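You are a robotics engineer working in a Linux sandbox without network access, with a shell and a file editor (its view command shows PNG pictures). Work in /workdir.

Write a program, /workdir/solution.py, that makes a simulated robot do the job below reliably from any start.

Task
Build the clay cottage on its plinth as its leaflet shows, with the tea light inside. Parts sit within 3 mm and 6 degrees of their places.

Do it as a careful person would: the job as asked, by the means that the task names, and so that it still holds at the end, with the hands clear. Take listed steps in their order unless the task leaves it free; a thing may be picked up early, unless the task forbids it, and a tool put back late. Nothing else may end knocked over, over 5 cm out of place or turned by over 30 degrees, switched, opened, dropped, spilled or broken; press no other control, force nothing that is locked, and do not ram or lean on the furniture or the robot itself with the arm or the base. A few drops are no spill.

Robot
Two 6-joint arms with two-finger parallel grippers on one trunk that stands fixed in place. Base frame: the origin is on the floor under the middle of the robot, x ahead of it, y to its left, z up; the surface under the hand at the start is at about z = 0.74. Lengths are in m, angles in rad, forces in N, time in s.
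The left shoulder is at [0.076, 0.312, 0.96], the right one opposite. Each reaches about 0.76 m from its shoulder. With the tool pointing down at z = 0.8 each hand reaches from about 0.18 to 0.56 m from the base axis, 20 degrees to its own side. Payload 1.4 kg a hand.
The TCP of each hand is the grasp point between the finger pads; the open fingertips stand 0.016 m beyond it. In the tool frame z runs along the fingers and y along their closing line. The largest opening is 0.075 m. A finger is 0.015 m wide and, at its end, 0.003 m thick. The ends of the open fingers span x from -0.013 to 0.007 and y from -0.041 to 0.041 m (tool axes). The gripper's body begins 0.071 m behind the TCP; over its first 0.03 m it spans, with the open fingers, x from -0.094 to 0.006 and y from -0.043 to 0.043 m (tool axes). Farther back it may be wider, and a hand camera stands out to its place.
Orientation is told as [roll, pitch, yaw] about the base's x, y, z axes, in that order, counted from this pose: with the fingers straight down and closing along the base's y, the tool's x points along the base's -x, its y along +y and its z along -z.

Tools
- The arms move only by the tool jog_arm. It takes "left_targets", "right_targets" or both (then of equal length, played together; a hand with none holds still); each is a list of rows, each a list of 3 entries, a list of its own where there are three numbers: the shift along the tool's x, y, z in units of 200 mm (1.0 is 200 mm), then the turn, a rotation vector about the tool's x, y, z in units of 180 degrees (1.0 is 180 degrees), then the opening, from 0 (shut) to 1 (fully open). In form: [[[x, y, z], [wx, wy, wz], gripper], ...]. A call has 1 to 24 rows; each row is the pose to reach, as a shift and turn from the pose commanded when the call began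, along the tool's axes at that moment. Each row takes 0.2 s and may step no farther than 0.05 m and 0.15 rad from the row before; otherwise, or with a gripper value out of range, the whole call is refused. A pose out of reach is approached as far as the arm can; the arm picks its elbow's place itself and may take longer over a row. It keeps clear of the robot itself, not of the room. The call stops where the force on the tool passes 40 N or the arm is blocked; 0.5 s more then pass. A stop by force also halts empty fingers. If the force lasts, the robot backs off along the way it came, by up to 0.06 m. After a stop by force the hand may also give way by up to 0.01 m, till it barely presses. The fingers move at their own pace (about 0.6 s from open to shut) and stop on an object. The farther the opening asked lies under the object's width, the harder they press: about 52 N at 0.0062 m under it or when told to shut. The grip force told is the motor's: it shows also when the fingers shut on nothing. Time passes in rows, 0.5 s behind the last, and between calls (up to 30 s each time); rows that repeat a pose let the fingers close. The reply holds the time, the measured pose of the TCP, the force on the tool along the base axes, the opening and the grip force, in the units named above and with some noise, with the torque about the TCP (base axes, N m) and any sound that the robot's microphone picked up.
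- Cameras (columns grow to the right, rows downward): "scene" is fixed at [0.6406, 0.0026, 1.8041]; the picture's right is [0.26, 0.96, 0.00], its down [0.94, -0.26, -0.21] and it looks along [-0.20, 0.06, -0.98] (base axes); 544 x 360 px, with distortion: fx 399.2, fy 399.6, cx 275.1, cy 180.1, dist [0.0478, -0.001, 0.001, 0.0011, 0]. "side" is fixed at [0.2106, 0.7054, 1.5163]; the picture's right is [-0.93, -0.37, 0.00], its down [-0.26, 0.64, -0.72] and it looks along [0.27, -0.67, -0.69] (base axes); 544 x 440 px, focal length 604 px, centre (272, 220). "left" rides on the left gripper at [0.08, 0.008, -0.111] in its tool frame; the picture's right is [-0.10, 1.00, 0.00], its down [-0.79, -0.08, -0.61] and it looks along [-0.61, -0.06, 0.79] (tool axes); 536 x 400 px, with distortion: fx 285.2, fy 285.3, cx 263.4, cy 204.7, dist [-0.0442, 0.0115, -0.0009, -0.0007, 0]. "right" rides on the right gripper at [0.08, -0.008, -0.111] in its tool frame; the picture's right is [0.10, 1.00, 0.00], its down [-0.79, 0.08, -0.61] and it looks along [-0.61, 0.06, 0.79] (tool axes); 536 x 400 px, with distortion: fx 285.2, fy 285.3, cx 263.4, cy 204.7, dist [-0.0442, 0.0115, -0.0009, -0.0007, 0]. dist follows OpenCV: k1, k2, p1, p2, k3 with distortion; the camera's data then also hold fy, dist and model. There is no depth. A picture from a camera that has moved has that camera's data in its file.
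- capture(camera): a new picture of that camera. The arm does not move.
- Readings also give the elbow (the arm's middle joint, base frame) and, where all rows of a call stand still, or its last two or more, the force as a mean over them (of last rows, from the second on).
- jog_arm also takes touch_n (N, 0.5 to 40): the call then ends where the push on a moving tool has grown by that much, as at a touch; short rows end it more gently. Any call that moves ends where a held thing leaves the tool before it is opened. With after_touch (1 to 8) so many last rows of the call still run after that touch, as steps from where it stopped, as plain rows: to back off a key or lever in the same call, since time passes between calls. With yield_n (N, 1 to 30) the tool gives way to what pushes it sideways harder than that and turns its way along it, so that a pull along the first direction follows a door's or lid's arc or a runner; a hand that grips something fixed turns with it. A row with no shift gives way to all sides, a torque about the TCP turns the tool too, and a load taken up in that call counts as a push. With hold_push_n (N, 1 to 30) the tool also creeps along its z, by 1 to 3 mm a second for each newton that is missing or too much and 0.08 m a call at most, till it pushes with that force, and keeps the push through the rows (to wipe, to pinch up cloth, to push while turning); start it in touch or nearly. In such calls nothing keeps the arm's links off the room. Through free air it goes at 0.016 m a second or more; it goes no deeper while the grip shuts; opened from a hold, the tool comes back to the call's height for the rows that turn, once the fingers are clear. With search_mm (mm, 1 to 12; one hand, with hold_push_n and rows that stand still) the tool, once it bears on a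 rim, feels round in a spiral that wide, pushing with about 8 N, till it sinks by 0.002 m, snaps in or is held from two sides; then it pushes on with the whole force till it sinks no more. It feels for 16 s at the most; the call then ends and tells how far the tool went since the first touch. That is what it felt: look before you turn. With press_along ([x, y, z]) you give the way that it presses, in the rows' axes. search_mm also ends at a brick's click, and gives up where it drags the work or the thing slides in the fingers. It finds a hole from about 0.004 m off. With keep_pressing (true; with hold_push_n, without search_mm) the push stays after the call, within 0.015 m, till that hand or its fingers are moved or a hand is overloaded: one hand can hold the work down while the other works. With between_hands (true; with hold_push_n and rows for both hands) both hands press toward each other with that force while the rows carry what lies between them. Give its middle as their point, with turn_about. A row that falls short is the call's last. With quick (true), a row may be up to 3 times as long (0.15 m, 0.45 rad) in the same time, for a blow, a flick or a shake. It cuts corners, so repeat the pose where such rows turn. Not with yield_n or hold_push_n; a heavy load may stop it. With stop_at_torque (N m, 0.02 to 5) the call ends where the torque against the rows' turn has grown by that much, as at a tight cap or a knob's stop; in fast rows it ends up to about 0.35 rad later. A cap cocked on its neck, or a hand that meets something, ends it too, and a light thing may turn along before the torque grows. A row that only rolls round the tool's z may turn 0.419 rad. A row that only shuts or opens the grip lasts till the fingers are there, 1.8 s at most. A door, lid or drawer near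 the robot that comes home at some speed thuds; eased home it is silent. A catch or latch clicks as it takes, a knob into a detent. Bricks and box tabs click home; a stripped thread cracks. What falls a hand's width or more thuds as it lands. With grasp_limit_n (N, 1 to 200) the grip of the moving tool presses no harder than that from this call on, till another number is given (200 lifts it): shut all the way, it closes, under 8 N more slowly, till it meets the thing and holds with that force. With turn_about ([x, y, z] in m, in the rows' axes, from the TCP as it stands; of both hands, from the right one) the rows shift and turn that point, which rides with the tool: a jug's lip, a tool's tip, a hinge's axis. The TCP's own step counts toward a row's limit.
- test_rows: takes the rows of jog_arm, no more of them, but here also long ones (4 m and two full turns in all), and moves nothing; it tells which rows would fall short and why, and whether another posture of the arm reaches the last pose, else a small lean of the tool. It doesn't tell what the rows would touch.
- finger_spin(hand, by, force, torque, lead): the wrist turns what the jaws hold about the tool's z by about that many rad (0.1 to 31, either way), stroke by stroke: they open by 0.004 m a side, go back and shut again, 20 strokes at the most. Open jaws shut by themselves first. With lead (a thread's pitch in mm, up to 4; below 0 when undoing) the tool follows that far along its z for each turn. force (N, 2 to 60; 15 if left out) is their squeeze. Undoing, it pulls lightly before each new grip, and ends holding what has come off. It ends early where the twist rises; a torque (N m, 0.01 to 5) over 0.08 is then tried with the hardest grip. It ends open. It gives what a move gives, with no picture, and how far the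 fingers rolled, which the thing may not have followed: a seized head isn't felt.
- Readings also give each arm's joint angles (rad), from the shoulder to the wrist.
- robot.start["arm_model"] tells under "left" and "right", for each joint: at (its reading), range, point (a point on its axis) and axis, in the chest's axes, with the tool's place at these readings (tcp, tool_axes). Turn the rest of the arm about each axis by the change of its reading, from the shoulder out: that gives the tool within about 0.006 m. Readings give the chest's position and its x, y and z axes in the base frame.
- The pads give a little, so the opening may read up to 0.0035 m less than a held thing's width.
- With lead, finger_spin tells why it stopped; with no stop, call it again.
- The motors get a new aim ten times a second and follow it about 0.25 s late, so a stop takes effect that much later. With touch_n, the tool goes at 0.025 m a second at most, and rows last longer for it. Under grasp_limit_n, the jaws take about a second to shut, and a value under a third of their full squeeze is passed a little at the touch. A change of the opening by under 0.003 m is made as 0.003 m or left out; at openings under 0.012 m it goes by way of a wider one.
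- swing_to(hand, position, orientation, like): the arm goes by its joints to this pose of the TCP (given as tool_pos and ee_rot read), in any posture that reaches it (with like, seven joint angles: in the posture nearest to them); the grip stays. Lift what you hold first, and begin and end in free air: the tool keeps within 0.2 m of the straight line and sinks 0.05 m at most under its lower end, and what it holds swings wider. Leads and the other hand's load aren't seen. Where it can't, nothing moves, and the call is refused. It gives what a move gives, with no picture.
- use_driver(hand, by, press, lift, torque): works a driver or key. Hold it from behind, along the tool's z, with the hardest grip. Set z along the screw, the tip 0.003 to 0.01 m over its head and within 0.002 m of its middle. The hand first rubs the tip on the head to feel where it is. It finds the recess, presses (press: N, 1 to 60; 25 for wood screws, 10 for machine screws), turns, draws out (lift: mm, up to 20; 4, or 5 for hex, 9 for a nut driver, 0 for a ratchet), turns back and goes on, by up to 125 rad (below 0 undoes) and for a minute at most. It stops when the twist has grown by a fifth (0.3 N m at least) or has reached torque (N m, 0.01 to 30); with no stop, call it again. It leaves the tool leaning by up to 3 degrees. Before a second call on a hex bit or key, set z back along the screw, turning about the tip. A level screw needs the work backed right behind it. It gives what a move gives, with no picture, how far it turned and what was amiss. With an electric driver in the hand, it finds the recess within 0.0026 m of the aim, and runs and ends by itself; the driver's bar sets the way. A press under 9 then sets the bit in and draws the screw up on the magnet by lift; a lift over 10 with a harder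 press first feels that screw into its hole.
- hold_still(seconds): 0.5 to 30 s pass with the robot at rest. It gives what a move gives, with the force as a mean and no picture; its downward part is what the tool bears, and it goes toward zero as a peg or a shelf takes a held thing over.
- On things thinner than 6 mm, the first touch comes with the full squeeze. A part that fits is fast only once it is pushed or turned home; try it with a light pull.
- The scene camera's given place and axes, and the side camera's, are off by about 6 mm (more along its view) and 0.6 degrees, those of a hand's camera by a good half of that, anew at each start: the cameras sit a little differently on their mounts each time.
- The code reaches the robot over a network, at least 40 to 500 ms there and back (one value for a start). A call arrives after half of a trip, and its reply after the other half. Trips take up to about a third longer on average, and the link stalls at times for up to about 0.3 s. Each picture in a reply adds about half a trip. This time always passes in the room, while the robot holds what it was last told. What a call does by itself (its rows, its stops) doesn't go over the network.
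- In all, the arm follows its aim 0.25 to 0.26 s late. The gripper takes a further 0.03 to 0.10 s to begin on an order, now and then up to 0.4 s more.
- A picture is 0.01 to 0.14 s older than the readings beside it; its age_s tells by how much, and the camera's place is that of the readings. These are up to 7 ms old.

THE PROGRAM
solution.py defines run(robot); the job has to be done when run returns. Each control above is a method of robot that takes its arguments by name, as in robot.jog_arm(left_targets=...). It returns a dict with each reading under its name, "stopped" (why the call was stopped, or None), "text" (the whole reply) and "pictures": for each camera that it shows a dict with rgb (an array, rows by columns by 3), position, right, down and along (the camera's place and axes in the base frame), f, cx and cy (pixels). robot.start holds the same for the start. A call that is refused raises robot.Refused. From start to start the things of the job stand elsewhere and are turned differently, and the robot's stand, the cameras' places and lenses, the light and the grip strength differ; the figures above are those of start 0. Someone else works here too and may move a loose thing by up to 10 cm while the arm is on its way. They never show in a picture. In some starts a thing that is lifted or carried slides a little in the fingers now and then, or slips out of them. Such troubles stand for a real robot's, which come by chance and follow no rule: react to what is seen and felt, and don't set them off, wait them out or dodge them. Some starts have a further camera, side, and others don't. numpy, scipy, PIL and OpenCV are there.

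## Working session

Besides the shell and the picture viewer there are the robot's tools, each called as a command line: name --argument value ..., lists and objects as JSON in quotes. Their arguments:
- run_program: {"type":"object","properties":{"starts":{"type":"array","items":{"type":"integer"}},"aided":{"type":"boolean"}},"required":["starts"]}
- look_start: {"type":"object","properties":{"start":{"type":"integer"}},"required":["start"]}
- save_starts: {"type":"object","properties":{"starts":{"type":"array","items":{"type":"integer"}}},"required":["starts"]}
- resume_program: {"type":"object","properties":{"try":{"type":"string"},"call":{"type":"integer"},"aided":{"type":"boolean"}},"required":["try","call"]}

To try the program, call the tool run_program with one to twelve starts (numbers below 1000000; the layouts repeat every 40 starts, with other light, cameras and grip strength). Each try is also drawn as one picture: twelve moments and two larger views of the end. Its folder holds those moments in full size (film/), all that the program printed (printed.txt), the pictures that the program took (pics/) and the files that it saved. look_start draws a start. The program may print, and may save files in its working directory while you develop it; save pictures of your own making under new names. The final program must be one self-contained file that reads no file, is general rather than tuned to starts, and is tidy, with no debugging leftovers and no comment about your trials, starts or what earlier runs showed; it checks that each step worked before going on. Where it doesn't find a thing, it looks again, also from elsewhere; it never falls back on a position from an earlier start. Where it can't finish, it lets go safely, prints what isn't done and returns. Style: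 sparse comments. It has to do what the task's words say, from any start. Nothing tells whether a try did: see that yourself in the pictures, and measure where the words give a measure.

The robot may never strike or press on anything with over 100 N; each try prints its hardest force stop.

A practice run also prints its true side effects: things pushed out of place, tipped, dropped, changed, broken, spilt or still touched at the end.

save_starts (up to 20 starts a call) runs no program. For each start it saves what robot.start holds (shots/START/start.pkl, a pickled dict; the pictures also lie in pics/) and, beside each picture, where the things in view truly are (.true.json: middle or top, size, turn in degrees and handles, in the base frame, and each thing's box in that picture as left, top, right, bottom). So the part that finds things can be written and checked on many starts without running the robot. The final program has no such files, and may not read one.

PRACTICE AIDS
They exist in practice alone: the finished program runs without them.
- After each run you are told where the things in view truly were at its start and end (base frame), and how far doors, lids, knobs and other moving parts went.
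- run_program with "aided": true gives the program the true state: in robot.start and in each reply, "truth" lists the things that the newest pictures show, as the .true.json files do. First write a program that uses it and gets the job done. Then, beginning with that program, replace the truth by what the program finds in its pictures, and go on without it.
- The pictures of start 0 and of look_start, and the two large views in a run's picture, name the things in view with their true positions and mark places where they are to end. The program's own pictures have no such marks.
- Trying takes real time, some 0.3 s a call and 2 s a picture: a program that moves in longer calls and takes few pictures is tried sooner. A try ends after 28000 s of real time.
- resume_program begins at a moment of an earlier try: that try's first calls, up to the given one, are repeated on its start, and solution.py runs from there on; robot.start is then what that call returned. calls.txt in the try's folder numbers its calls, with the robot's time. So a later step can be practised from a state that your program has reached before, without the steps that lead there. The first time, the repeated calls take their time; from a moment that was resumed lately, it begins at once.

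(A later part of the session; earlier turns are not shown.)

run_program --starts '[38,0,12]' --aided true

```text
start 38: the program ran to its end; ended at 444 s after 250 calls; force stops 0; side effects: ct back is still touched; picture: runs/012_start38/film.png
truly, at the start (base frame, m): cottage plinth middle [0.367, 0.064, 0.747], turned 83.0 degrees; doorway gable middle [0.474, 0.376, 0.789], turned -77.0 degrees; window gable middle [0.498, 0.274, 0.789], turned -77.0 degrees; side wall middle [0.421, 0.363, 0.773], turned -77.0 degrees; side wall middle [0.444, 0.262, 0.773], turned -77.0 degrees; clay door middle [0.391, 0.249, 0.768], turned -77.0 degrees; clay fence middle [0.367, 0.35, 0.763], turned -77.0 degrees; roof half middle [0.559, -0.204, 0.752], turned 107.0 degrees; roof half middle [0.442, -0.173, 0.752], turned 177.0 degrees; roof ridge middle [0.309, -0.119, 0.756], turned -89.0 degrees; chimney middle [0.309, -0.166, 0.763], turned -89.0 degrees; poplar tree middle [0.31, -0.211, 0.78], turned -89.0 degrees; round tree middle [0.31, -0.256, 0.766], turned -89.0 degrees; battery tea light middle [0.234, 0.114, 0.758], turned 120.0 degrees; peg board middle [0.31, -0.186, 0.747], turned -89.0 degrees; slotted board middle [0.433, 0.312, 0.747], turned -77.0 degrees
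truly, at the end (base frame, m): cottage plinth middle [0.367, 0.064, 0.747], turned 83.0 degrees; doorway gable middle [0.388, 0.063, 0.789], turned 83.0 degrees; window gable middle [0.322, 0.07, 0.885], turned -97.0 degrees; side wall middle [0.421, 0.363, 0.773], turned -77.0 degrees; side wall middle [0.444, 0.262, 0.773], turned -77.0 degrees; clay door middle [0.391, 0.249, 0.768], turned -77.0 degrees; clay fence middle [0.367, 0.35, 0.763], turned -77.0 degrees; roof half middle [0.559, -0.204, 0.752], turned 107.0 degrees; roof half middle [0.442, -0.173, 0.752], turned 177.0 degrees; roof ridge middle [0.309, -0.119, 0.756], turned -89.0 degrees; chimney middle [0.309, -0.166, 0.763], turned -89.0 degrees; poplar tree middle [0.31, -0.211, 0.78], turned -89.0 degrees; round tree middle [0.31, -0.256, 0.766], turned -89.0 degrees; battery tea light middle [0.356, 0.066, 0.767], turned 105.0 degrees; peg board middle [0.31, -0.186, 0.747], turned -89.0 degrees; slotted board middle [0.433, 0.312, 0.747], turned -77.0 degrees
Trouble: the tea light is not where it was
Trouble: there is no free way for the left arm
      ~^^^^^^^^^^
  File "solution.py", line 1697, in place
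    watcher.travel(T, FULL_OPENING)
    ~~~~~~~~~~~~~~^^^^^^^^^^^^^^^^^
  File "solution.py", line 1285, in travel
    raise Trouble(f'there is no free way for the {self.side} arm')
<run_path>.Trouble: there is no free way for the left arm

start 0: the program ran to its end; ended at 161 s after 66 calls; force stops 0; side effects: none; picture: runs/012_start0/film.png
truly, at the start (base frame, m): cottage plinth middle [0.441, 0.046, 0.747], turned -8.0 degrees; doorway gable middle [0.599, 0.304, 0.789], turned -88.0 degrees; window gable middle [0.601, 0.199, 0.789], turned -88.0 degrees; side wall middle [0.544, 0.302, 0.773], turned -88.0 degrees; side wall middle [0.547, 0.198, 0.773], turned -88.0 degrees; clay door middle [0.492, 0.196, 0.768], turned -88.0 degrees; clay fence middle [0.489, 0.3, 0.763], turned -88.0 degrees; roof half middle [0.644, -0.097, 0.752], turned -143.0 degrees; roof half middle [0.652, -0.275, 0.752], turned -162.0 degrees; roof ridge middle [0.483, -0.181, 0.756], turned -94.0 degrees; chimney middle [0.479, -0.228, 0.763], turned -94.0 degrees; poplar tree middle [0.476, -0.273, 0.78], turned -94.0 degrees; round tree middle [0.472, -0.318, 0.766], turned -94.0 degrees; battery tea light middle [0.671, 0.309, 0.758], turned -79.0 degrees; peg board middle [0.478, -0.248, 0.747], turned -94.0 degrees; slotted board middle [0.545, 0.25, 0.747], turned -88.0 degrees
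truly, at the end (base frame, m): cottage plinth middle [0.441, 0.046, 0.747], turned -8.0 degrees; doorway gable middle [0.578, 0.306, 0.789], turned -84.0 degrees; window gable middle [0.589, 0.202, 0.789], turned -84.0 degrees; side wall middle [0.518, 0.299, 0.773], turned -84.0 degrees; side wall middle [0.534, 0.197, 0.773], turned -83.0 degrees; clay door middle [0.48, 0.191, 0.768], turned -83.0 degrees; clay fence middle [0.469, 0.295, 0.763], turned -84.0 degrees; roof half middle [0.644, -0.097, 0.752], turned -143.0 degrees; roof half middle [0.652, -0.275, 0.752], turned -162.0 degrees; roof ridge middle [0.483, -0.181, 0.756], turned -94.0 degrees; chimney middle [0.479, -0.228, 0.763], turned -94.0 degrees; poplar tree middle [0.476, -0.273, 0.78], turned -94.0 degrees; round tree middle [0.472, -0.318, 0.766], turned -94.0 degrees; battery tea light middle [0.671, 0.309, 0.758], turned -79.0 degrees; peg board middle [0.478, -0.248, 0.747], turned -94.0 degrees; sunflower dial middle [0.589, -0.465, 0.749], turned -80.0 degrees
   self.grasp(handle, plan, gap)
    ~~~~~~~~~~^^^^^^^^^^^^^^^^^^^
  File "solution.py", line 1808, in h
    try: r=g(j,*a,**k)
           ~^^^^^^^^^^
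  File "solution.py", line 1629, in grasp
    raise Trouble(f'the fingers missed the {part.kind}')
<run_path>.Trouble: the fingers missed the plinth

start 12: the program ran to its end; ended at 573 s after 279 calls; force stops 0; side effects: none; picture: runs/012_start12/film.png
truly, at the start (base frame, m): cottage plinth middle [0.52, 0.016, 0.747], turned -158.0 degrees; doorway gable middle [0.586, 0.31, 0.789], turned -90.0 degrees; window gable middle [0.586, 0.206, 0.789], turned -90.0 degrees; side wall middle [0.531, 0.31, 0.773], turned -90.0 degrees; side wall middle [0.531, 0.206, 0.773], turned -90.0 degrees; clay door middle [0.476, 0.207, 0.768], turned -90.0 degrees; clay fence middle [0.476, 0.311, 0.763], turned -90.0 degrees; roof half middle [0.585, -0.173, 0.752], turned 113.0 degrees; roof half middle [0.527, -0.299, 0.752], turned -151.0 degrees; roof ridge middle [0.403, -0.156, 0.756], turned -103.0 degrees; chimney middle [0.392, -0.202, 0.763], turned -103.0 degrees; poplar tree middle [0.383, -0.246, 0.78], turned -103.0 degrees; round tree middle [0.373, -0.29, 0.766], turned -103.0 degrees; battery tea light middle [0.302, 0.087, 0.758], turned -131.0 degrees; peg board middle [0.388, -0.221, 0.747], turned -103.0 degrees; slotted board middle [0.531, 0.258, 0.747], turned -90.0 degrees
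truly, at the end (base frame, m): cottage plinth middle [0.457, 0.052, 0.747], turned 176.0 degrees; doorway gable middle [0.587, 0.31, 0.789], turned -90.0 degrees; window gable middle [0.586, 0.205, 0.789], turned -90.0 degrees; side wall middle [0.536, 0.31, 0.773], turned -90.0 degrees; side wall middle [0.535, 0.205, 0.773], turned -90.0 degrees; clay door middle [0.476, 0.207, 0.768], turned -90.0 degrees; clay fence middle [0.48, 0.31, 0.763], turned -90.0 degrees; roof half middle [0.585, -0.173, 0.752], turned 113.0 degrees; roof half middle [0.527, -0.299, 0.752], turned -151.0 degrees; roof ridge middle [0.403, -0.156, 0.756], turned -103.0 degrees; chimney middle [0.392, -0.202, 0.763], turned -103.0 degrees; poplar tree middle [0.383, -0.246, 0.78], turned -103.0 degrees; round tree middle [0.373, -0.29, 0.766], turned -103.0 degrees; battery tea light middle [0.3, 0.101, 0.758], turned -119.0 degrees; slotted board middle [0.531, 0.258, 0.747], turned -90.0 degrees; peg board middle [0.388, -0.221, 0.747], turned -103.0 degrees
Trouble: the fingers missed the tea light
Trouble: the fingers missed the tea light
Trouble: the fingers missed the tea light
Trouble: the fingers missed the tea light
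Trouble: no grasp brings the doorway gable to its place
Trouble: no grasp brings the doorway gable to its place
Trouble: no grasp brings the doorway gable to its place
Trouble: no grasp brings the doorway gable to its place
Trouble: no grasp brings the window gable to its place
Trouble: no grasp brings the window gable to its place
Trouble: no grasp brings the window gable to its place
Trouble: no grasp brings the window gable to its place
Trouble: the fingers missed the wall
Trouble: no grasp brings the wall to its place
Trouble: no grasp brings the wall to its place
Trouble: no grasp brings the wall to its place
Trouble: the fingers missed the wall
Trouble: no grasp brings the wall to its place
Trouble: a pose is out of the left arm's reach
Trouble: no grasp brings the wall to its place
Trouble: the fingers missed the fence
Trouble: no grasp brings the fence to its place
Trouble: no grasp brings the fence to its place
 1747, in build
    self.locate(part)
    ~~~~~~~~~~~^^^^^^
  File "solution.py", line 1808, in h
    try: r=g(j,*a,**k)
           ~^^^^^^^^^^
  File "solution.py", line 1492, in locate
    raise Trouble(f'the {thing.kind} is nowhere to be seen')
<run_path>.Trouble: the fence is nowhere to be seen
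```

```bash
cd /workdir; head -12 /tmp/top.txt; cut -c1-190 runs/012_start38/log.txt | head -150
```

```text
top - 00:56:01 up  1:46,  0 users,  load average: 1.61, 0.87, 0.57
Tasks: 94 total, 2 running, 92 sleep, 0 d-sleep, 0 stopped, 0 zombie
%Cpu(s): 51.2 us,  0.0 sy,  0.0 ni, 48.8 id,  0.0 wa,  0.0 hi,  0.0 si,  0.0 st 
MiB Mem :   3984.7 total,   3285.2 free,    666.4 used,    252.7 buff/cache     
MiB Swap:      0.0 total,      0.0 free,      0.0 used.   3318.3 avail Mem 

  PID USER      PR  NI    VIRT    RES    SHR S  %CPU  %MEM     TIME+ COMMAND
 3486 agent     20   0  430184 133244  54504 R  98.8   3.3   1:52.31 python3.13
    1 root      10 -10   68988  15804   9976 S   0.0   0.4   0:26.69 process_a+
    2 root      20   0       0      0      0 S   0.0   0.0   0:00.00 kthreadd
    3 root      20   0       0      0      0 S   0.0   0.0   0:00.00 pool_work+
    4 root       0 -20       0      0      0 I   0.0   0.0   0:00.00 kworker/R+
  24   #5 L  [-1.4, 2.0, -1.1] PL:918/0.93/1.00 MOVED PL[4.5 14.7 -0.4 0.0 -0.1 -0.1] MOVED SB[-8.7 -11.5 0.1 -0.0 0.0 -0.3] MOVED PB[-7.3 -15.4 -0.7 -0.0 0.0 0.0] MOVED tea[-14.2 6.9 -0.0 0
  30   #6 L  [-0.2, 1.0, 0.5] PL:929/0.93/1.00 MOVED PL[-0.1 1.9 -0.0 0.0 -0.0 0.0] MOVED SB[-0.2 -1.8 -0.4 0.0 0.1 -0.0] MOVED PB[-0.3 -1.7 0.3 -0.0 0.0 -0.0] MOVED tea[-2.4 0.3 0.1 0.0 0.0
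  35   #7 L  [0.8, -0.2, -1.1] PL:930/0.97/1.00 MOVED PL[-4.8 7.2 -0.2 -0.0 0.0 0.3] MOVED SB[2.1 -10.3 0.2 -0.0 -0.0 0.4] MOVED PB[4.2 -6.2 -0.0 -0.0 -0.0 0.4] MOVED tea[-8.0 -5.0 -0.0 0.0 
  48   #8 R  [0.1, 0.3, 0.4] PL:952/0.95/1.00 0.3s
  53   #9 R  [0.3, 0.4, -0.4] PL:804/0.94/1.00 0.5s
  57   #10 R  [0.1, 0.2, -0.2] PL:772/0.96/1.00 MOVED PL[0.3 -2.1 -0.1 -0.0 -0.0 0.2] MOVED PB[0.2 3.2 -0.0 0.0 -0.0 0.2] MOVED tea[1.9 -0.6 0.0 0.1 0.0 -0.0] MOVED r1[3.1 0.5 0.0 -0.0 -0.0 
  66 LOCATE plinth True
  71   #11 L  [-0.9, 1.4, 0.1] PL:935/0.91/1.00 MOVED r2[1.4 0.1 -0.9 -1.0 1.5 0.1] 0.4s
  71   found plinth [362.  68. 753.] 84
  71 LOCATE slotted board True
  80   #12 L  [-1.1, -0.2, 0.1] SB:137/1.00/1.00 PL:868/0.96/0.99 MOVED SB[-0.6 -1.4 -0.0 -0.0 0.0 0.1] MOVED r2[-1.3 -0.3 2.0 -0.6 -0.2 0.1] 0.4s
  80   found slotted board [421. 317. 754.] -76
  80 LOCATE peg board True
  87   #13 L  [-0.5, 0.8, 0.4] PB:187/0.99/1.00 PL:27/1.00/1.00 0.1s
  87   found peg board [ 308. -183.  754.] -88
  87 LOCATE tea light True
  92   #14 L  [-0.4, 1.5, 0.3] PL:147/0.99/1.00 tea:152/0.97/0.99 0.2s
  92   found tea light [226. 117. 740.] 0
  92 LOCATE roof 1 True
  97   #15 L  [2.8, -2.3, 0.3] r1:332/0.77/0.93 0.2s
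  97   found roof 1 [ 439. -168.  740.] 178
  97 LOCATE roof 2 True
 102   #16 R  [0.7, -0.4, 0.6] r2:240/0.84/0.92 0.1s
 102   found roof 2 [ 558. -198.  741.] 108
 102 GRASP tea light right cost 0.1 pitch 10 [226. 116. 740.] take [-0. -2. 22.]
 126   #17 R to[-17.7 -0.7 -96.6 -0.1 0.1 0.4] [-0.2, -0.3, -0.5] PL:560/0.94/1.00 tea:162/0.95/1.00 0.2s
 128   #18 R to[-9.5 -0.6 -46.9 -0.0 0.0 0.4] [-0.2, -1.0, 1.6] PL:443/0.92/1.00 tea:160/0.00/0.00 0.2s
 128 TROUBLE in grasp the tea light is not where it was
 128 LOCATE tea light True
 144   #19 L  [1.2, -0.6, 0.5] PL:604/0.98/1.00 tea:156/0.00/0.00 0.4s
 152   #20 S  [1.1, 2.7, 0.0] PL:1212/0.91/1.00 MOVED w1[-0.5 -8.2 0.7 -8.6 1.7 0.9] MOVED w2[-0.8 -8.1 0.4 -8.3 1.8 1.9] MOVED r2[1.6 -0.0 0.6 -0.0 0.0 0.2] MOVED chi[-0.9 2.2 -0.9 -1.3 -0.
 162   #21 L  [-1.1, 3.2, 0.7] tea:157/0.94/0.98 PL:11/0.00/1.00 0.1s
 162   found tea light [216.  17. 740.] 0
 162 GRASP tea light right cost 0.1 pitch 10 [216.  17. 740.] take [-0. -2. 22.]
 179   #22 R to[-16.1 -0.4 -97.7 0.3 0.2 0.3] [0.2, -1.2, -1.0] PL:877/0.94/1.00 tea:159/0.97/0.99 0.2s
 181   #23 R to[-9.3 -0.8 -45.4 0.4 0.0 0.3] [0.6, 0.2, 1.4] PL:727/0.95/1.00 tea:160/0.95/1.00 gD:30/0.10/1.00 0.4s
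 182   #24 R to[-5.6 -0.8 -24.4 0.4 0.1 0.3] [-1.3, -2.2, 1.0] PL:623/0.96/1.00 tea:157/0.93/0.98 MOVED gD[-3.0 -0.4 0.5 0.8 0.4 9.9] MOVED w2[1.9 0.8 1.1 3.2 -1.3 0.7] 0.6s
 184   #25 R to[-2.9 -1.1 -1.9 0.5 0.0 0.2] [0.7, 0.8, 0.7] PL:483/0.94/1.00 tea:153/0.94/0.99 MOVED gD[1.3 2.6 -3.9 0.2 -2.9 -4.7] MOVED w2[2.1 -0.4 0.8 4.6 -0.0 4.6] 0.7s
 186   #26 R to[-1.8 0.0 -1.0 0.2 -0.0 0.1] [1.0, 2.2, -0.7] PL:472/0.94/1.00 tea:155/0.90/0.99 MOVED w2[-0.1 -0.5 0.1 1.0 0.4 1.7] 0.3s
 188   gripped 36.4 of 38.0
 190   #27 R  [-0.7, -1.2, -1.2] PL:758/0.94/1.00 gD:62/0.16/1.00 tea:114/0.94/0.98 MOVED w2[3.6 1.3 1.3 0.3 -0.1 -14.3] 0.6s
 192 PLACE tea light in hand [-0.3 -1.2 -1.2 0.4 0.1 0.0]
 196   #28 R  [-1.5, -4.0, 0.0] PL:761/0.90/1.00 tea:116/0.94/0.98 MOVED gD[0.5 -0.6 2.3 -0.7 2.4 -4.5] MOVED w1[4.5 5.2 2.0 8.2 -1.9 0.7] MOVED w2[-5.8 5.0 -2.4 -0.4 -0.6 3.7] 0.4s
 207   #29 R at[2.4 1.4 24.3 0.6 -0.3 -0.1] [1.6, 2.4, 0.0] PL:584/0.95/1.00 tea:115/0.94/0.99 0.2s
 207   #30 L at[2.3 1.1 24.7 0.1 -0.2 -0.1] [1.6, 2.4, 0.0] PL:822/0.95/1.00 tea:106/0.73/0.99 0.5s
 210   #31 R at[2.7 1.6 12.4 0.6 -0.4 -0.1] [0.9, 1.4, 0.3] PL:563/0.94/1.00 tea:115/0.94/0.99 0.1s
 210   #32 L at[2.6 1.3 12.7 0.3 -0.3 -0.1] [0.9, 1.4, 0.3] PL:763/0.97/1.00 tea:104/0.88/1.00 0.2s
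 212   #33 R at[2.4 0.8 5.3 0.6 -0.3 -0.1] [-0.5, -0.5, 2.6] PL:557/0.93/1.00 tea:115/0.94/0.98 0.1s
 212   #34 L at[2.4 0.6 5.5 0.4 -0.2 -0.1] [-0.5, -0.5, 2.6] PL:737/0.97/1.00 tea:102/0.91/1.00 0.2s
 214   #35 R at[1.6 -1.2 5.5 0.1 -0.1 -0.1] [0.5, 0.4, -0.7] PL:549/0.95/1.00 tea:115/0.94/0.98 0.1s
 214   #36 L at[1.5 -1.4 5.7 -0.0 -0.0 -0.0] [0.5, 0.4, -0.7] PL:742/0.98/1.00 tea:103/0.84/1.00 0.2s
 216   #37 R at[2.3 0.6 5.4 0.7 -0.3 -0.1] [0.4, 0.3, 4.5] PL:557/0.94/1.00 tea:115/0.94/0.99 0.1s
 216   #38 L at[2.2 0.4 5.6 0.5 -0.2 -0.1] [0.4, 0.3, 4.5] PL:741/0.98/1.00 tea:102/0.90/1.00 0.2s
 218   #39 R at[1.6 -0.7 6.8 0.2 -0.2 -0.0] [-0.9, -1.2, 0.0] PL:546/0.95/1.00 tea:115/0.94/0.99 0.1s
 218   #40 L at[1.6 -0.8 7.0 0.3 -0.1 -0.0] [-0.9, -1.2, 0.0] PL:743/0.98/1.00 tea:102/0.80/1.00 0.2s
 220   #41 R at[1.9 0.4 5.5 0.1 -0.2 -0.1] [-1.2, -1.6, 2.1] PL:557/0.95/1.00 tea:115/0.92/0.98 0.1s
 220   #42 L at[1.9 0.2 5.6 -0.1 -0.2 -0.1] [-1.2, -1.6, 2.1] PL:738/0.97/1.00 tea:101/0.91/1.00 0.2s
 222   #43 R at[1.5 0.4 7.2 -0.2 -0.2 -0.0] [0.9, 0.4, -0.6] PL:555/0.95/1.00 tea:115/0.94/0.99 0.1s
 222   #44 L at[1.5 0.3 7.3 -0.3 -0.2 -0.0] [0.9, 0.4, -0.6] PL:742/0.96/1.00 tea:102/0.86/1.00 0.2s
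 224   #45 R at[2.4 3.2 5.6 0.3 -0.4 -0.0] [-0.3, 1.1, 3.1] PL:563/0.93/1.00 tea:115/0.96/0.99 0.1s
 224   #46 L at[2.3 2.9 5.8 0.2 -0.3 -0.0] [-0.3, 1.1, 3.1] PL:725/0.95/1.00 tea:101/0.91/1.00 0.2s
 226   #47 R at[0.8 -0.5 4.6 -0.3 -0.1 -0.1] [2.9, 4.3, 0.6] PL:561/0.94/1.00 tea:115/0.93/0.98 0.1s
 226   #48 L at[0.7 -0.6 4.7 -0.5 -0.0 -0.1] [2.9, 4.3, 0.6] PL:738/0.97/1.00 tea:102/0.95/1.00 0.2s
 228   #49 R at[0.7 0.3 0.7 -0.1 -0.1 -0.1] [-1.6, -2.7, 2.3] PL:555/0.94/1.00 tea:89/0.90/0.99 0.1s
 228   #50 L at[0.6 0.1 1.1 0.1 -0.1 -0.1] [-1.6, -2.7, 2.3] PL:727/0.96/1.00 tea:73/0.95/1.00 0.2s
 228   release
 233   #51 R at[0.8 0.1 0.9 0.2 -0.0 -0.1] [-1.6, -2.8, -1.3] PL:721/0.98/1.00 tea:144/0.93/0.99 0.2s
 233   #52 L at[0.8 0.0 0.9 0.1 -0.1 -0.1] [-1.6, -2.8, -1.3] PL:805/0.95/1.00 tea:116/0.97/1.00 0.2s
 233 DONE tea light [0.8 0.0 0.9 0.1 -0.1 -0.1] True
 233 GRASP doorway gable left cost 0.1 pitch 9 [460. 385. 744.] take [ 0.  0. 68.]
 246   #53 L to[-1.7 -2.6 -50.5 0.2 0.9 0.3] [2.0, 0.6, -0.3] SB:92/0.99/1.00 gD:230/0.87/0.99 MOVED gD[1.5 -0.6 0.5 0.4 -0.0 -0.7] MOVED w1[-3.3 2.8 -2.3 0.1 -0.1 -1.1] 0.3s
 247   #54 L to[-3.0 -1.5 -45.1 0.2 0.5 0.2] [3.2, 0.5, 0.7] SB:88/1.00/1.00 gD:211/0.89/1.00 0.1s
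 248   #55 L to[-1.4 -2.5 -27.0 0.8 0.6 -0.0] [0.7, -0.5, 0.0] SB:84/1.00/1.00 gD:206/0.89/1.00 0.1s
 250   #56 L to[2.4 -2.0 -3.6 1.0 0.8 -0.1] [-0.5, -1.2, 0.6] SB:70/0.99/1.00 gD:210/0.81/1.00 0.4s
 251   #57 L to[2.2 -1.1 -1.0 0.5 0.8 -0.1] [-3.6, -0.7, -0.1] SB:68/1.00/1.00 gD:204/0.83/1.00 0.3s
 253   #58 L to[1.1 -1.2 -0.2 0.5 0.4 -0.1] [-3.7, -1.0, 0.0] SB:62/1.00/1.00 gD:191/0.88/1.00 0.3s
 254   gripped 7.1 of 8.0
 256   #59 L  [0.1, 0.1, -1.2] gD:170/0.84/0.99 0.1s
 258 PLACE doorway gable in hand [-1.0 -0.5 0.6 -0.3 0.3 0.2]
 278   #60 L at[1.3 1.3 98.2 0.2 -0.3 0.4] [-1.9, 1.8, -1.6] PL:625/0.96/1.00 gD:170/0.88/0.99 0.2s
 291   #61 L at[-0.4 -0.4 24.3 0.1 -0.0 -0.0] [-1.2, 1.0, -0.4] PL:592/0.92/1.00 gD:163/0.90/0.99 0.2s
 291   #62 R at[0.1 -0.6 24.4 -0.0 -0.0 -0.0] [-1.2, 1.0, -0.4] PL:685/0.94/1.00 gD:327/0.87/0.99 MOVED w2[-1.2 0.8 -1.0 -0.2 -0.4 0.4] MOVED chi[1.2 -0.9 -1.0 0.1 1.9 -0.0] 0.7s
 293   #63 L at[-0.2 -0.2 13.3 0.2 0.1 -0.0] [-0.8, 1.2, -0.1] PL:585/0.92/0.99 gD:168/0.95/0.99 0.1s
 293   #64 R at[0.2 -0.3 13.5 0.1 0.0 -0.1] [-0.8, 1.2, -0.1] PL:655/0.92/1.00 gD:322/0.85/0.99 0.6s
 296   #65 L at[-0.2 -0.2 1.3 0.1 0.1 0.0] [0.2, 1.0, -0.6] PL:577/0.91/0.99 gD:113/0.95/0.99 0.2s
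 296   #66 R at[0.3 -0.3 1.3 0.0 -0.1 -0.0] [0.2, 1.0, -0.6] PL:634/0.94/1.00 gD:275/0.79/0.98 0.7s
 296   release
 300   #67 L at[0.6 3.0 1.5 -3.6 -0.2 -1.3] [2.2, -2.0, -0.3] PL:573/0.86/1.00 gD:171/0.96/0.97 MOVED gD[0.3 3.2 0.2 -3.6 -0.1 -1.3] 0.5s
 300   #68 R at[-0.3 1.9 -0.1 -4.3 0.3 -1.0] [2.2, -2.0, -0.3] PL:622/0.95/1.00 gD:371/0.85/0.94 MOVED gD[-0.9 -1.0 -1.7 -0.7 0.5 0.3] 0.6s
 300 DONE doorway gable [-0.3 1.9 -0.1 -4.3 0.3 -1.0] False
 300 GRASP doorway gable right cost 0.5 pitch 10 [377.  69. 745.] take [ 0.  0. 68.]
 318   #69 R at[0.5 -0.2 -0.2 -5.9 -0.2 -0.2] [-0.2, -0.7, 0.5] PL:631/0.90/1.00 gD:313/0.89/0.98 MOVED gD[0.9 -2.1 -0.2 -1.6 -0.6 0.8] 0.1s
 319   #70 R at[0.7 -0.3 -0.2 -6.0 -0.2 -0.1] [1.5, 2.1, 1.3] PL:582/0.93/1.00 gD:283/0.91/1.00 0.2s
 321   #71 R at[0.9 -0.4 -0.2 -6.0 -0.3 -0.1] [1.5, 2.2, 0.4] PL:547/0.92/0.99 gD:244/0.90/1.00 0.1s
 322   #72 R at[1.1 -0.4 -0.2 -6.1 -0.4 -0.0] [0.2, 0.2, 1.0] PL:501/0.93/1.00 gD:239/0.90/0.97 0.1s
 323   #73 R at[1.2 -0.5 -0.2 -6.1 -0.5 -0.0] [-0.1, -0.3, 0.9] PL:496/0.92/1.00 gD:246/0.85/0.97 0.1s
 325   gripped 7.3 of 8.0
 327   #74 R at[-3.3 1.9 36.6 -4.7 0.8 0.1] [0.0, -0.1, -1.2] PL:601/0.95/1.00 gD:187/0.78/0.99 MOVED gD[-1.6 0.9 -0.4 0.7 0.5 0.4] 0.2s
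 328 PLACE doorway gable in hand [-1.5 0.9 -1.4 0.7 0.6 0.4]
 330   #75 R at[0.8 -0.1 96.6 -0.3 -0.1 -0.2] [-4.6, -3.9, -1.0] PL:663/0.96/1.00 gD:194/0.86/0.99 0.2s
 342   #76 R at[-1.2 -1.3 21.6 -0.3 0.3 -0.5] [1.7, 1.7, 0.1] PL:609/0.94/1.00 gD:190/0.91/0.99 0.1s
 342   #77 L at[-1.9 -1.6 21.7 -0.6 0.5 -0.5] [1.7, 1.7, 0.1] PL:523/0.94/0.99 gD:341/0.88/0.99 0.3s
 344   #78 R at[0.5 -1.0 14.7 -0.3 -0.2 -0.6] [0.1, 0.6, -0.8] PL:589/0.95/1.00 gD:193/0.94/0.99 0.2s
 344   #79 L at[-0.2 -1.1 14.6 -0.3 0.1 -0.4] [0.1, 0.6, -0.8] PL:520/0.91/0.99 gD:334/0.92/0.98 0.2s
 347   #80 R at[-0.3 -0.0 2.0 -0.2 -0.1 -0.5] [-0.3, -1.0, 0.0] PL:587/0.93/0.99 gD:151/0.92/0.99 0.2s
 347   #81 L at[-0.5 -0.2 1.8 -0.4 -0.0 -0.4] [-0.3, -1.0, 0.0] PL:498/0.95/0.99 gD:292/0.88/0.98 0.1s
 347   release
 351   #82 R at[0.1 -0.3 1.8 -0.1 -0.1 -0.2] [1.3, 0.9, 0.2] PL:608/0.93/1.00 gD:172/0.86/0.99 0.2s
 351   #83 L at[0.2 -0.4 0.1 -0.2 0.2 -0.2] [1.3, 0.9, 0.2] PL:491/0.97/0.99 gD:391/0.88/0.94 MOVED gD[0.1 -0.1 -1.6 -0.1 0.3 0.1] 0.1s
 351 DONE doorway gable [0.2 -0.4 0.1 -0.2 0.2 -0.2] True
 351 GRASP window gable left cost 0.1 pitch 10 [484. 283. 745.] take [ 0.  0. 68.]
 364   #84 L to[-12.1 -0.8 -50.0 -0.6 -0.2 0.1] [-2.5, -0.7, 0.3] SB:93/1.00/1.00 PL:679/0.95/1.00 gW:308/0.91/1.00 chi:35/0.40/0.56 0.3s
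 366   #85 L to[-11.5 0.5 -47.2 -0.1 -0.2 0.0] [1.4, 0.1, 0.2] SB:92/1.00/1.00 PL:676/0.96/1.00 gW:298/0.91/1.00 chi:44/0.24/0.28 0.1s
 367   #86 L to[-7.8 1.0 -25.8 -0.1 -0.2 0.1] [0.2, -0.3, 0.3] SB:92/1.00/1.00 PL:614/0.96/1.00 gW:231/0.89/1.00 0.2s
 369   #87 L to[-3.8 1.3 -3.3 -0.1 -0.2 0.1] [-0.3, 1.3, -0.7] SB:76/1.00/1.00 PL:540/0.95/1.00 gW:206/0.91/1.00 0.2s
 370   #88 L to[-3.2 0.9 -1.1 -0.1 -0.2 0.2] [0.5, -0.1, -0.1] SB:76/1.00/1.00 PL:530/0.94/1.00 gW:218/0.88/1.00 MOVED chi[0.3 2.1 0.5 1.8 -1.8 0.0] 0.5s
 372   #89 L to[-1.9 0.3 0.1 0.0 -0.1 0.1] [0.0, -0.8, 0.5] SB:74/1.00/1.00 PL:525/0.95/1.00 gW:215/0.93/0.99 0.2s
 373   gripped 7.3 of 8.0
 375   #90 L  [0.7, 0.1, -0.7] PL:706/0.95/1.00 gW:189/0.83/1.00 MOVED gW[0.5 -0.4 -2.1 -0.1 0.2 0.1] MOVED chi[1.2 -1.6 -0.4 -1.5 0.3 0.0] 0.4s
 377 PLACE window gable in hand [-1.1 -0.4 -2.3 -0.1 0.2 0.1]
 390   #91 L at[-0.4 -0.7 93.5 -0.0 0.1 0.1] [1.6, -0.2, -0.6] PL:458/0.95/1.00 gW:188/0.81/1.00 0.2s
 400   #92 L at[0.9 1.0 25.2 0.4 0.0 -0.2] [-0.5, 0.0, 0.2] PL:386/0.92/1.00 gW:172/0.91/1.00 0.2s
 400   #93 R at[-0.3 0.8 27.1 0.2 0.1 -0.1] [-0.5, 0.0, 0.2] PL:708/0.97/1.00 gW:328/0.71/0.95 MOVED gW[-1.1 -0.1 1.8 -0.2 0.1 0.1] 0.3s
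 402   #94 L at[1.0 1.9 13.4 0.5 -0.1 -0.1] [-0.3, -0.6, -0.6] PL:340/0.91/1.00 gW:184/0.93/1.00 0.1s
 402   #95 R at[0.5 1.8 14.0 0.3 -0.2 -0.0] [-0.3, -0.6, -0.6] PL:672/0.96/1.00 gW:311/0.75/0.98 0.3s
 405   #96 L at[1.1 2.2 7.5 0.6 -0.0 0.0] [-0.5, -0.2, 8.6] PL:340/0.90/1.00 gW:193/0.88/1.00 0.2s
 405   #97 R at[0.7 2.1 7.9 0.5 -0.0 0.1] [-0.5, -0.2, 8.6] PL:652/0.97/1.00 gW:300/0.76/0.98 0.1s
 406   #98 L at[-0.4 -0.1 8.0 0.1 0.0 0.1] [1.7, -1.9, -2.0] PL:366/0.89/1.00 gW:198/0.87/1.00 0.1s
 406   #99 R at[-0.8 -0.2 8.1 0.0 0.1 0.1] [1.7, -1.9, -2.0] PL:656/0.97/1.00 gW:312/0.78/0.98 0.1s
 409   #100 L at[0.7 1.0 7.2 0.4 -0.2 0.1] [-1.0, 0.0, 3.5] PL:363/0.91/1.00 gW:194/0.90/1.00 0.1s
 409   #101 R at[0.4 1.0 7.4 0.3 -0.2 0.1] [-1.0, 0.0, 3.5] PL:653/0.96/1.00 gW:303/0.77/0.99 0.1s
 410   #102 L at[-0.2 -0.4 8.8 -0.0 -0.1 -0.0] [-2.9, 1.1, 0.0] PL:366/0.89/1.00 gW:181/0.91/1.00 0.1s
 410   #103 R at[-0.5 -0.4 8.8 -0.1 0.0 0.1] [-2.9, 1.1, 0.0] PL:668/0.96/1.00 gW:307/0.77/0.99 0.1s
 413   #104 L at[0.5 0.2 -0.0 0.3 -0.1 0.0] [-0.1, 0.7, 3.7] PL:348/0.88/1.00 gW:144/0.93/0.99 0.2s
 413   #105 R at[0.3 0.2 -0.0 0.3 -0.1 0.1] [-0.1, 0.7, 3.7] PL:652/0.96/1.00 gW:241/0.76/0.99 0.1s
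 413   release
 417   #106 L at[-0.8 -4.7 2.1 2.5 0.1 -2.0] [1.7, -0.4, -0.4] PL:386/0.87/1.00 gW:219/0.98/0.97 MOVED gW[-1.2 -4.9 2.2 2.2 0.1 -2.1] 0.3s
 417   #107 R at[-3.3 -2.8 -1.7 5.4 0.2 0.0] [1.7, -0.4, -0.4] PL:662/0.97/1.00 gW:356/0.83/0.99 MOVED gW[-2.6 1.6 -3.9 2.9 0.2 2.1] 0.4s
 417 DONE window gable [-3.3 -2.8 -1.7 5.4 0.2 0.0] False
 417 GRASP window gable right cost 0.1 pitch 10 [311.  79. 744.] take [ 0.  0. 68.]
 432   #108 R at[-0.9 0.3 0.0 6.7 0.2 0.1] [-2.1, -4.0, -0.2] PL:396/0.93/1.00 gW:340/0.85/0.99 MOVED gW[2.4 3.3 1.4 1.2 -0.0 0.1] 0.3s
 433   #109 R at[-1.2 0.2 -0.0 6.6 0.4 0.1] [1.2, 0.7, -0.5] PL:383/0.91/1.00 gW:299/0.82/0.98 0.2s
 435   #110 R at[-1.5 0.2 -0.1 6.7 0.5 0.1] [-1.6, -2.5, 0.2] PL:363/0.89/1.00 gW:282/0.84/1.00 0.1s
 436   #111 R at[-1.6 0.3 -0.1 6.8 0.6 0.1] [0.4, 0.4, 0.3] PL:347/0.92/1.00 gW:307/0.85/0.99 0.1s
 438   #112 R at[-1.7 0.4 -0.1 6.8 0.6 0.0] [-1.4, -1.9, -0.2] PL:343/0.92/1.00 gW:301/0.82/0.98 0.1s
 439   gripped 7.3 of 8.0
 441   #113 R at[3.5 -1.4 37.6 5.8 -1.1 0.6] [-1.7, -1.4, -1.9] PL:340/0.94/1.00 gW:195/0.79/1.00 MOVED gW[1.9 -0.9 0.5 -0.6 -0.7 0.7] MOVED w2[5.5 -4.4 4.6 0.3 0.0 -1.3] 0.3s
 442 PLACE window gable in hand [1.8 -0.9 -0.9 -0.6 -0.7 0.7]
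 444   #114 R at[-0.3 -0.2 97.1 0.5 -0.2 -0.4] [-3.4, -3.8, -1.6] PL:463/0.93/1.00 gW:241/0.98/1.00 MOVED w2[-1.6 1.4 -1.4 -0.7 -0.4 -0.2] 0.2s
 444 TROUBLE in place there is no free way for the left arm
```

```bash
cd /workdir && wc -l src/*.py dev_live.py oracle.py && cat /tmp/or1.txt | cut -c1-200 | tail -60
```

```text
  165 src/a_base.py
  259 src/b_geo.py
  128 src/c_kit.py
  140 src/d_world.py
  337 src/e_view.py
  111 src/f_scene.py
  165 src/g_hand.py
  121 src/h_plan.py
  330 src/i_job.py
   79 dev_live.py
   67 oracle.py
 1902 total
Trouble: no grasp brings the door to its place
Trouble: no grasp brings the door to its place
Trouble: no grasp brings the door to its place
8 UNSEATED cpu 43 sim 681 looks 221 calls 237 SLIDE slot [-36, -4] 0 wal1:L1.1/10 SLIDE plin [-21, -8] -2 plih:L0.1/10 teat:L0.1/10 (w32,23) dooe:L0.2/20 (w33,31) wine:L0.3/20 (w37,37) SLIDE slot [36,
Trouble: no grasp brings the doorway gable to its place
Trouble: no grasp brings the doorway gable to its place
Trouble: no grasp brings the doorway gable to its place
Trouble: no grasp brings the doorway gable to its place
Trouble: no grasp brings the window gable to its place
Trouble: no grasp brings the window gable to its place
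Trouble: no grasp brings the window gable to its place
Trouble: no grasp brings the window gable to its place
Trouble: no grasp brings the roof to its place
Trouble: no grasp brings the roof to its place
Trouble: no grasp brings the roof to its place
Trouble: no grasp brings the roof to its place
Trouble: no grasp brings the roof to its place
Trouble: no grasp brings the roof to its place
Trouble: no grasp brings the roof to its place
Trouble: no grasp brings the roof to its place
9 UNSEATED cpu 47 sim 564 looks 177 calls 183 SLIDE slot [-16, 2] 0 door:L1.3/10 SLIDE peg  [-10, 19] 0 chiy:R0.6/10 SLIDE plin [-111, 9] -20 plih:L0.2/20 teat:L0.2/10 (w33,29) RELAY RELAY RELAY RELAY
Trouble: no grasp brings the door to its place
Trouble: no grasp brings the door to its place
Trouble: no grasp brings the door to its place
Trouble: no grasp brings the door to its place
Trouble: no grasp brings the roof to its place
Trouble: no grasp brings the roof to its place
Trouble: no grasp brings the roof to its place
Trouble: no grasp brings the roof to its place
10 UNSEATED cpu 44 sim 659 looks 202 calls 221 SLIDE slot [-44, -13] 0 wal1:L1.1/10 SLIDE peg  [-30, -11] 0 popr:R0.6/10 SLIDE plin [-61, -30] 24 plih:L0.2/20 teat:L0.1/10 (w30,22) dooe:L0.2/10 (w31,2
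11 OK cpu 45 sim 709 looks 221 calls 235 SLIDE plin [-71, -40] 31 plih:L0.1/10 teat:L0.1/10 (w36,30) dooe:L0.1/10 (w35,36) !unreach -1.94 wine:L0.1/10 (w30,49) wal1:L2.1/30 (w33,28) wal2:L2.2/30 (w30,
12 OK cpu 46 sim 713 looks 226 calls 241 SLIDE slot [-24, 5] 0 wal1:L1.1/10 SLIDE plin [-101, -32] -37 plih:R0.1/20 teat:L0.1/10 (w34,32) dooe:L0.3/10 (w30,29) wine:L0.3/20 (w31,31) wal1:L2.1/30 (w35,
Trouble: no grasp brings the wall to its place
Trouble: no grasp brings the wall to its place
Trouble: no grasp brings the wall to its place
Trouble: no grasp brings the wall to its place
Trouble: no grasp brings the door to its place
Trouble: no grasp brings the door to its place
Trouble: no grasp brings the door to its place
Trouble: no grasp brings the door to its place
Trouble: no grasp brings the roof to its place
Trouble: no grasp brings the roof to its place
Trouble: no grasp brings the roof to its place
Trouble: no grasp brings the roof to its place
Trouble: no grasp brings the ridge to its place
Trouble: no grasp brings the ridge to its place
Trouble: no grasp brings the ridge to its place
Trouble: no grasp brings the ridge to its place
13 UNSEATED cpu 44 sim 587 looks 182 calls 191 SLIDE slot [-9, -17] 0 wal1:L1.1/10 SLIDE plin [10, -19] -34 plih:R0.5/30 teat:R0.2/20 (w32,24) dooe:L0.9/30 (w30,30) wine:R0.9/40 (w35,25) RELAY wal1:L0
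14 OK cpu 48 sim 674 looks 207 calls 219 SLIDE plin [18, -9] 21 plih:L0.1/10 teat:L0.1/10 (w37,34) dooe:L0.1/10 (w33,33) wine:L0.1/10 (w36,31) wal1:L2.2/30 (w29,29) wal2:L2.2/30 (w31,23) fene:L0.5/0 (
Trouble: no grasp brings the door to its place
Trouble: no grasp brings the door to its place
Trouble: no grasp brings the door to its place
Trouble: no grasp brings the door to its place
15 UNSEATED cpu 43 sim 644 looks 203 calls 223 SLIDE slot [-86, -34] 0 wal2:L1.1/10 SLIDE plin [-85, -7] 3 plih:R0.4/30 teat:R1.7/50 (w30,26) dooe:L0.2/20 (w32,35) wine:L0.5/30 (w30,39) SLIDE slot [86
Trouble: no grasp brings the door to its place
Trouble: no grasp brings the door to its place
Trouble: no grasp brings the door to its place
Trouble: no grasp brings the door to its place
16 UNSEATED cpu 46 sim 627 looks 197 calls 205 SLIDE plin [-76, -18] 33 plih:L0.1/10 teat:L0.2/20 (w31,28) dooe:L0.2/20 (w34,41) wine:L0.2/10 (w28,49) wal1:L2.2/30 (w29,29) wal2:L2.2/30 (w30,25) fene:
```

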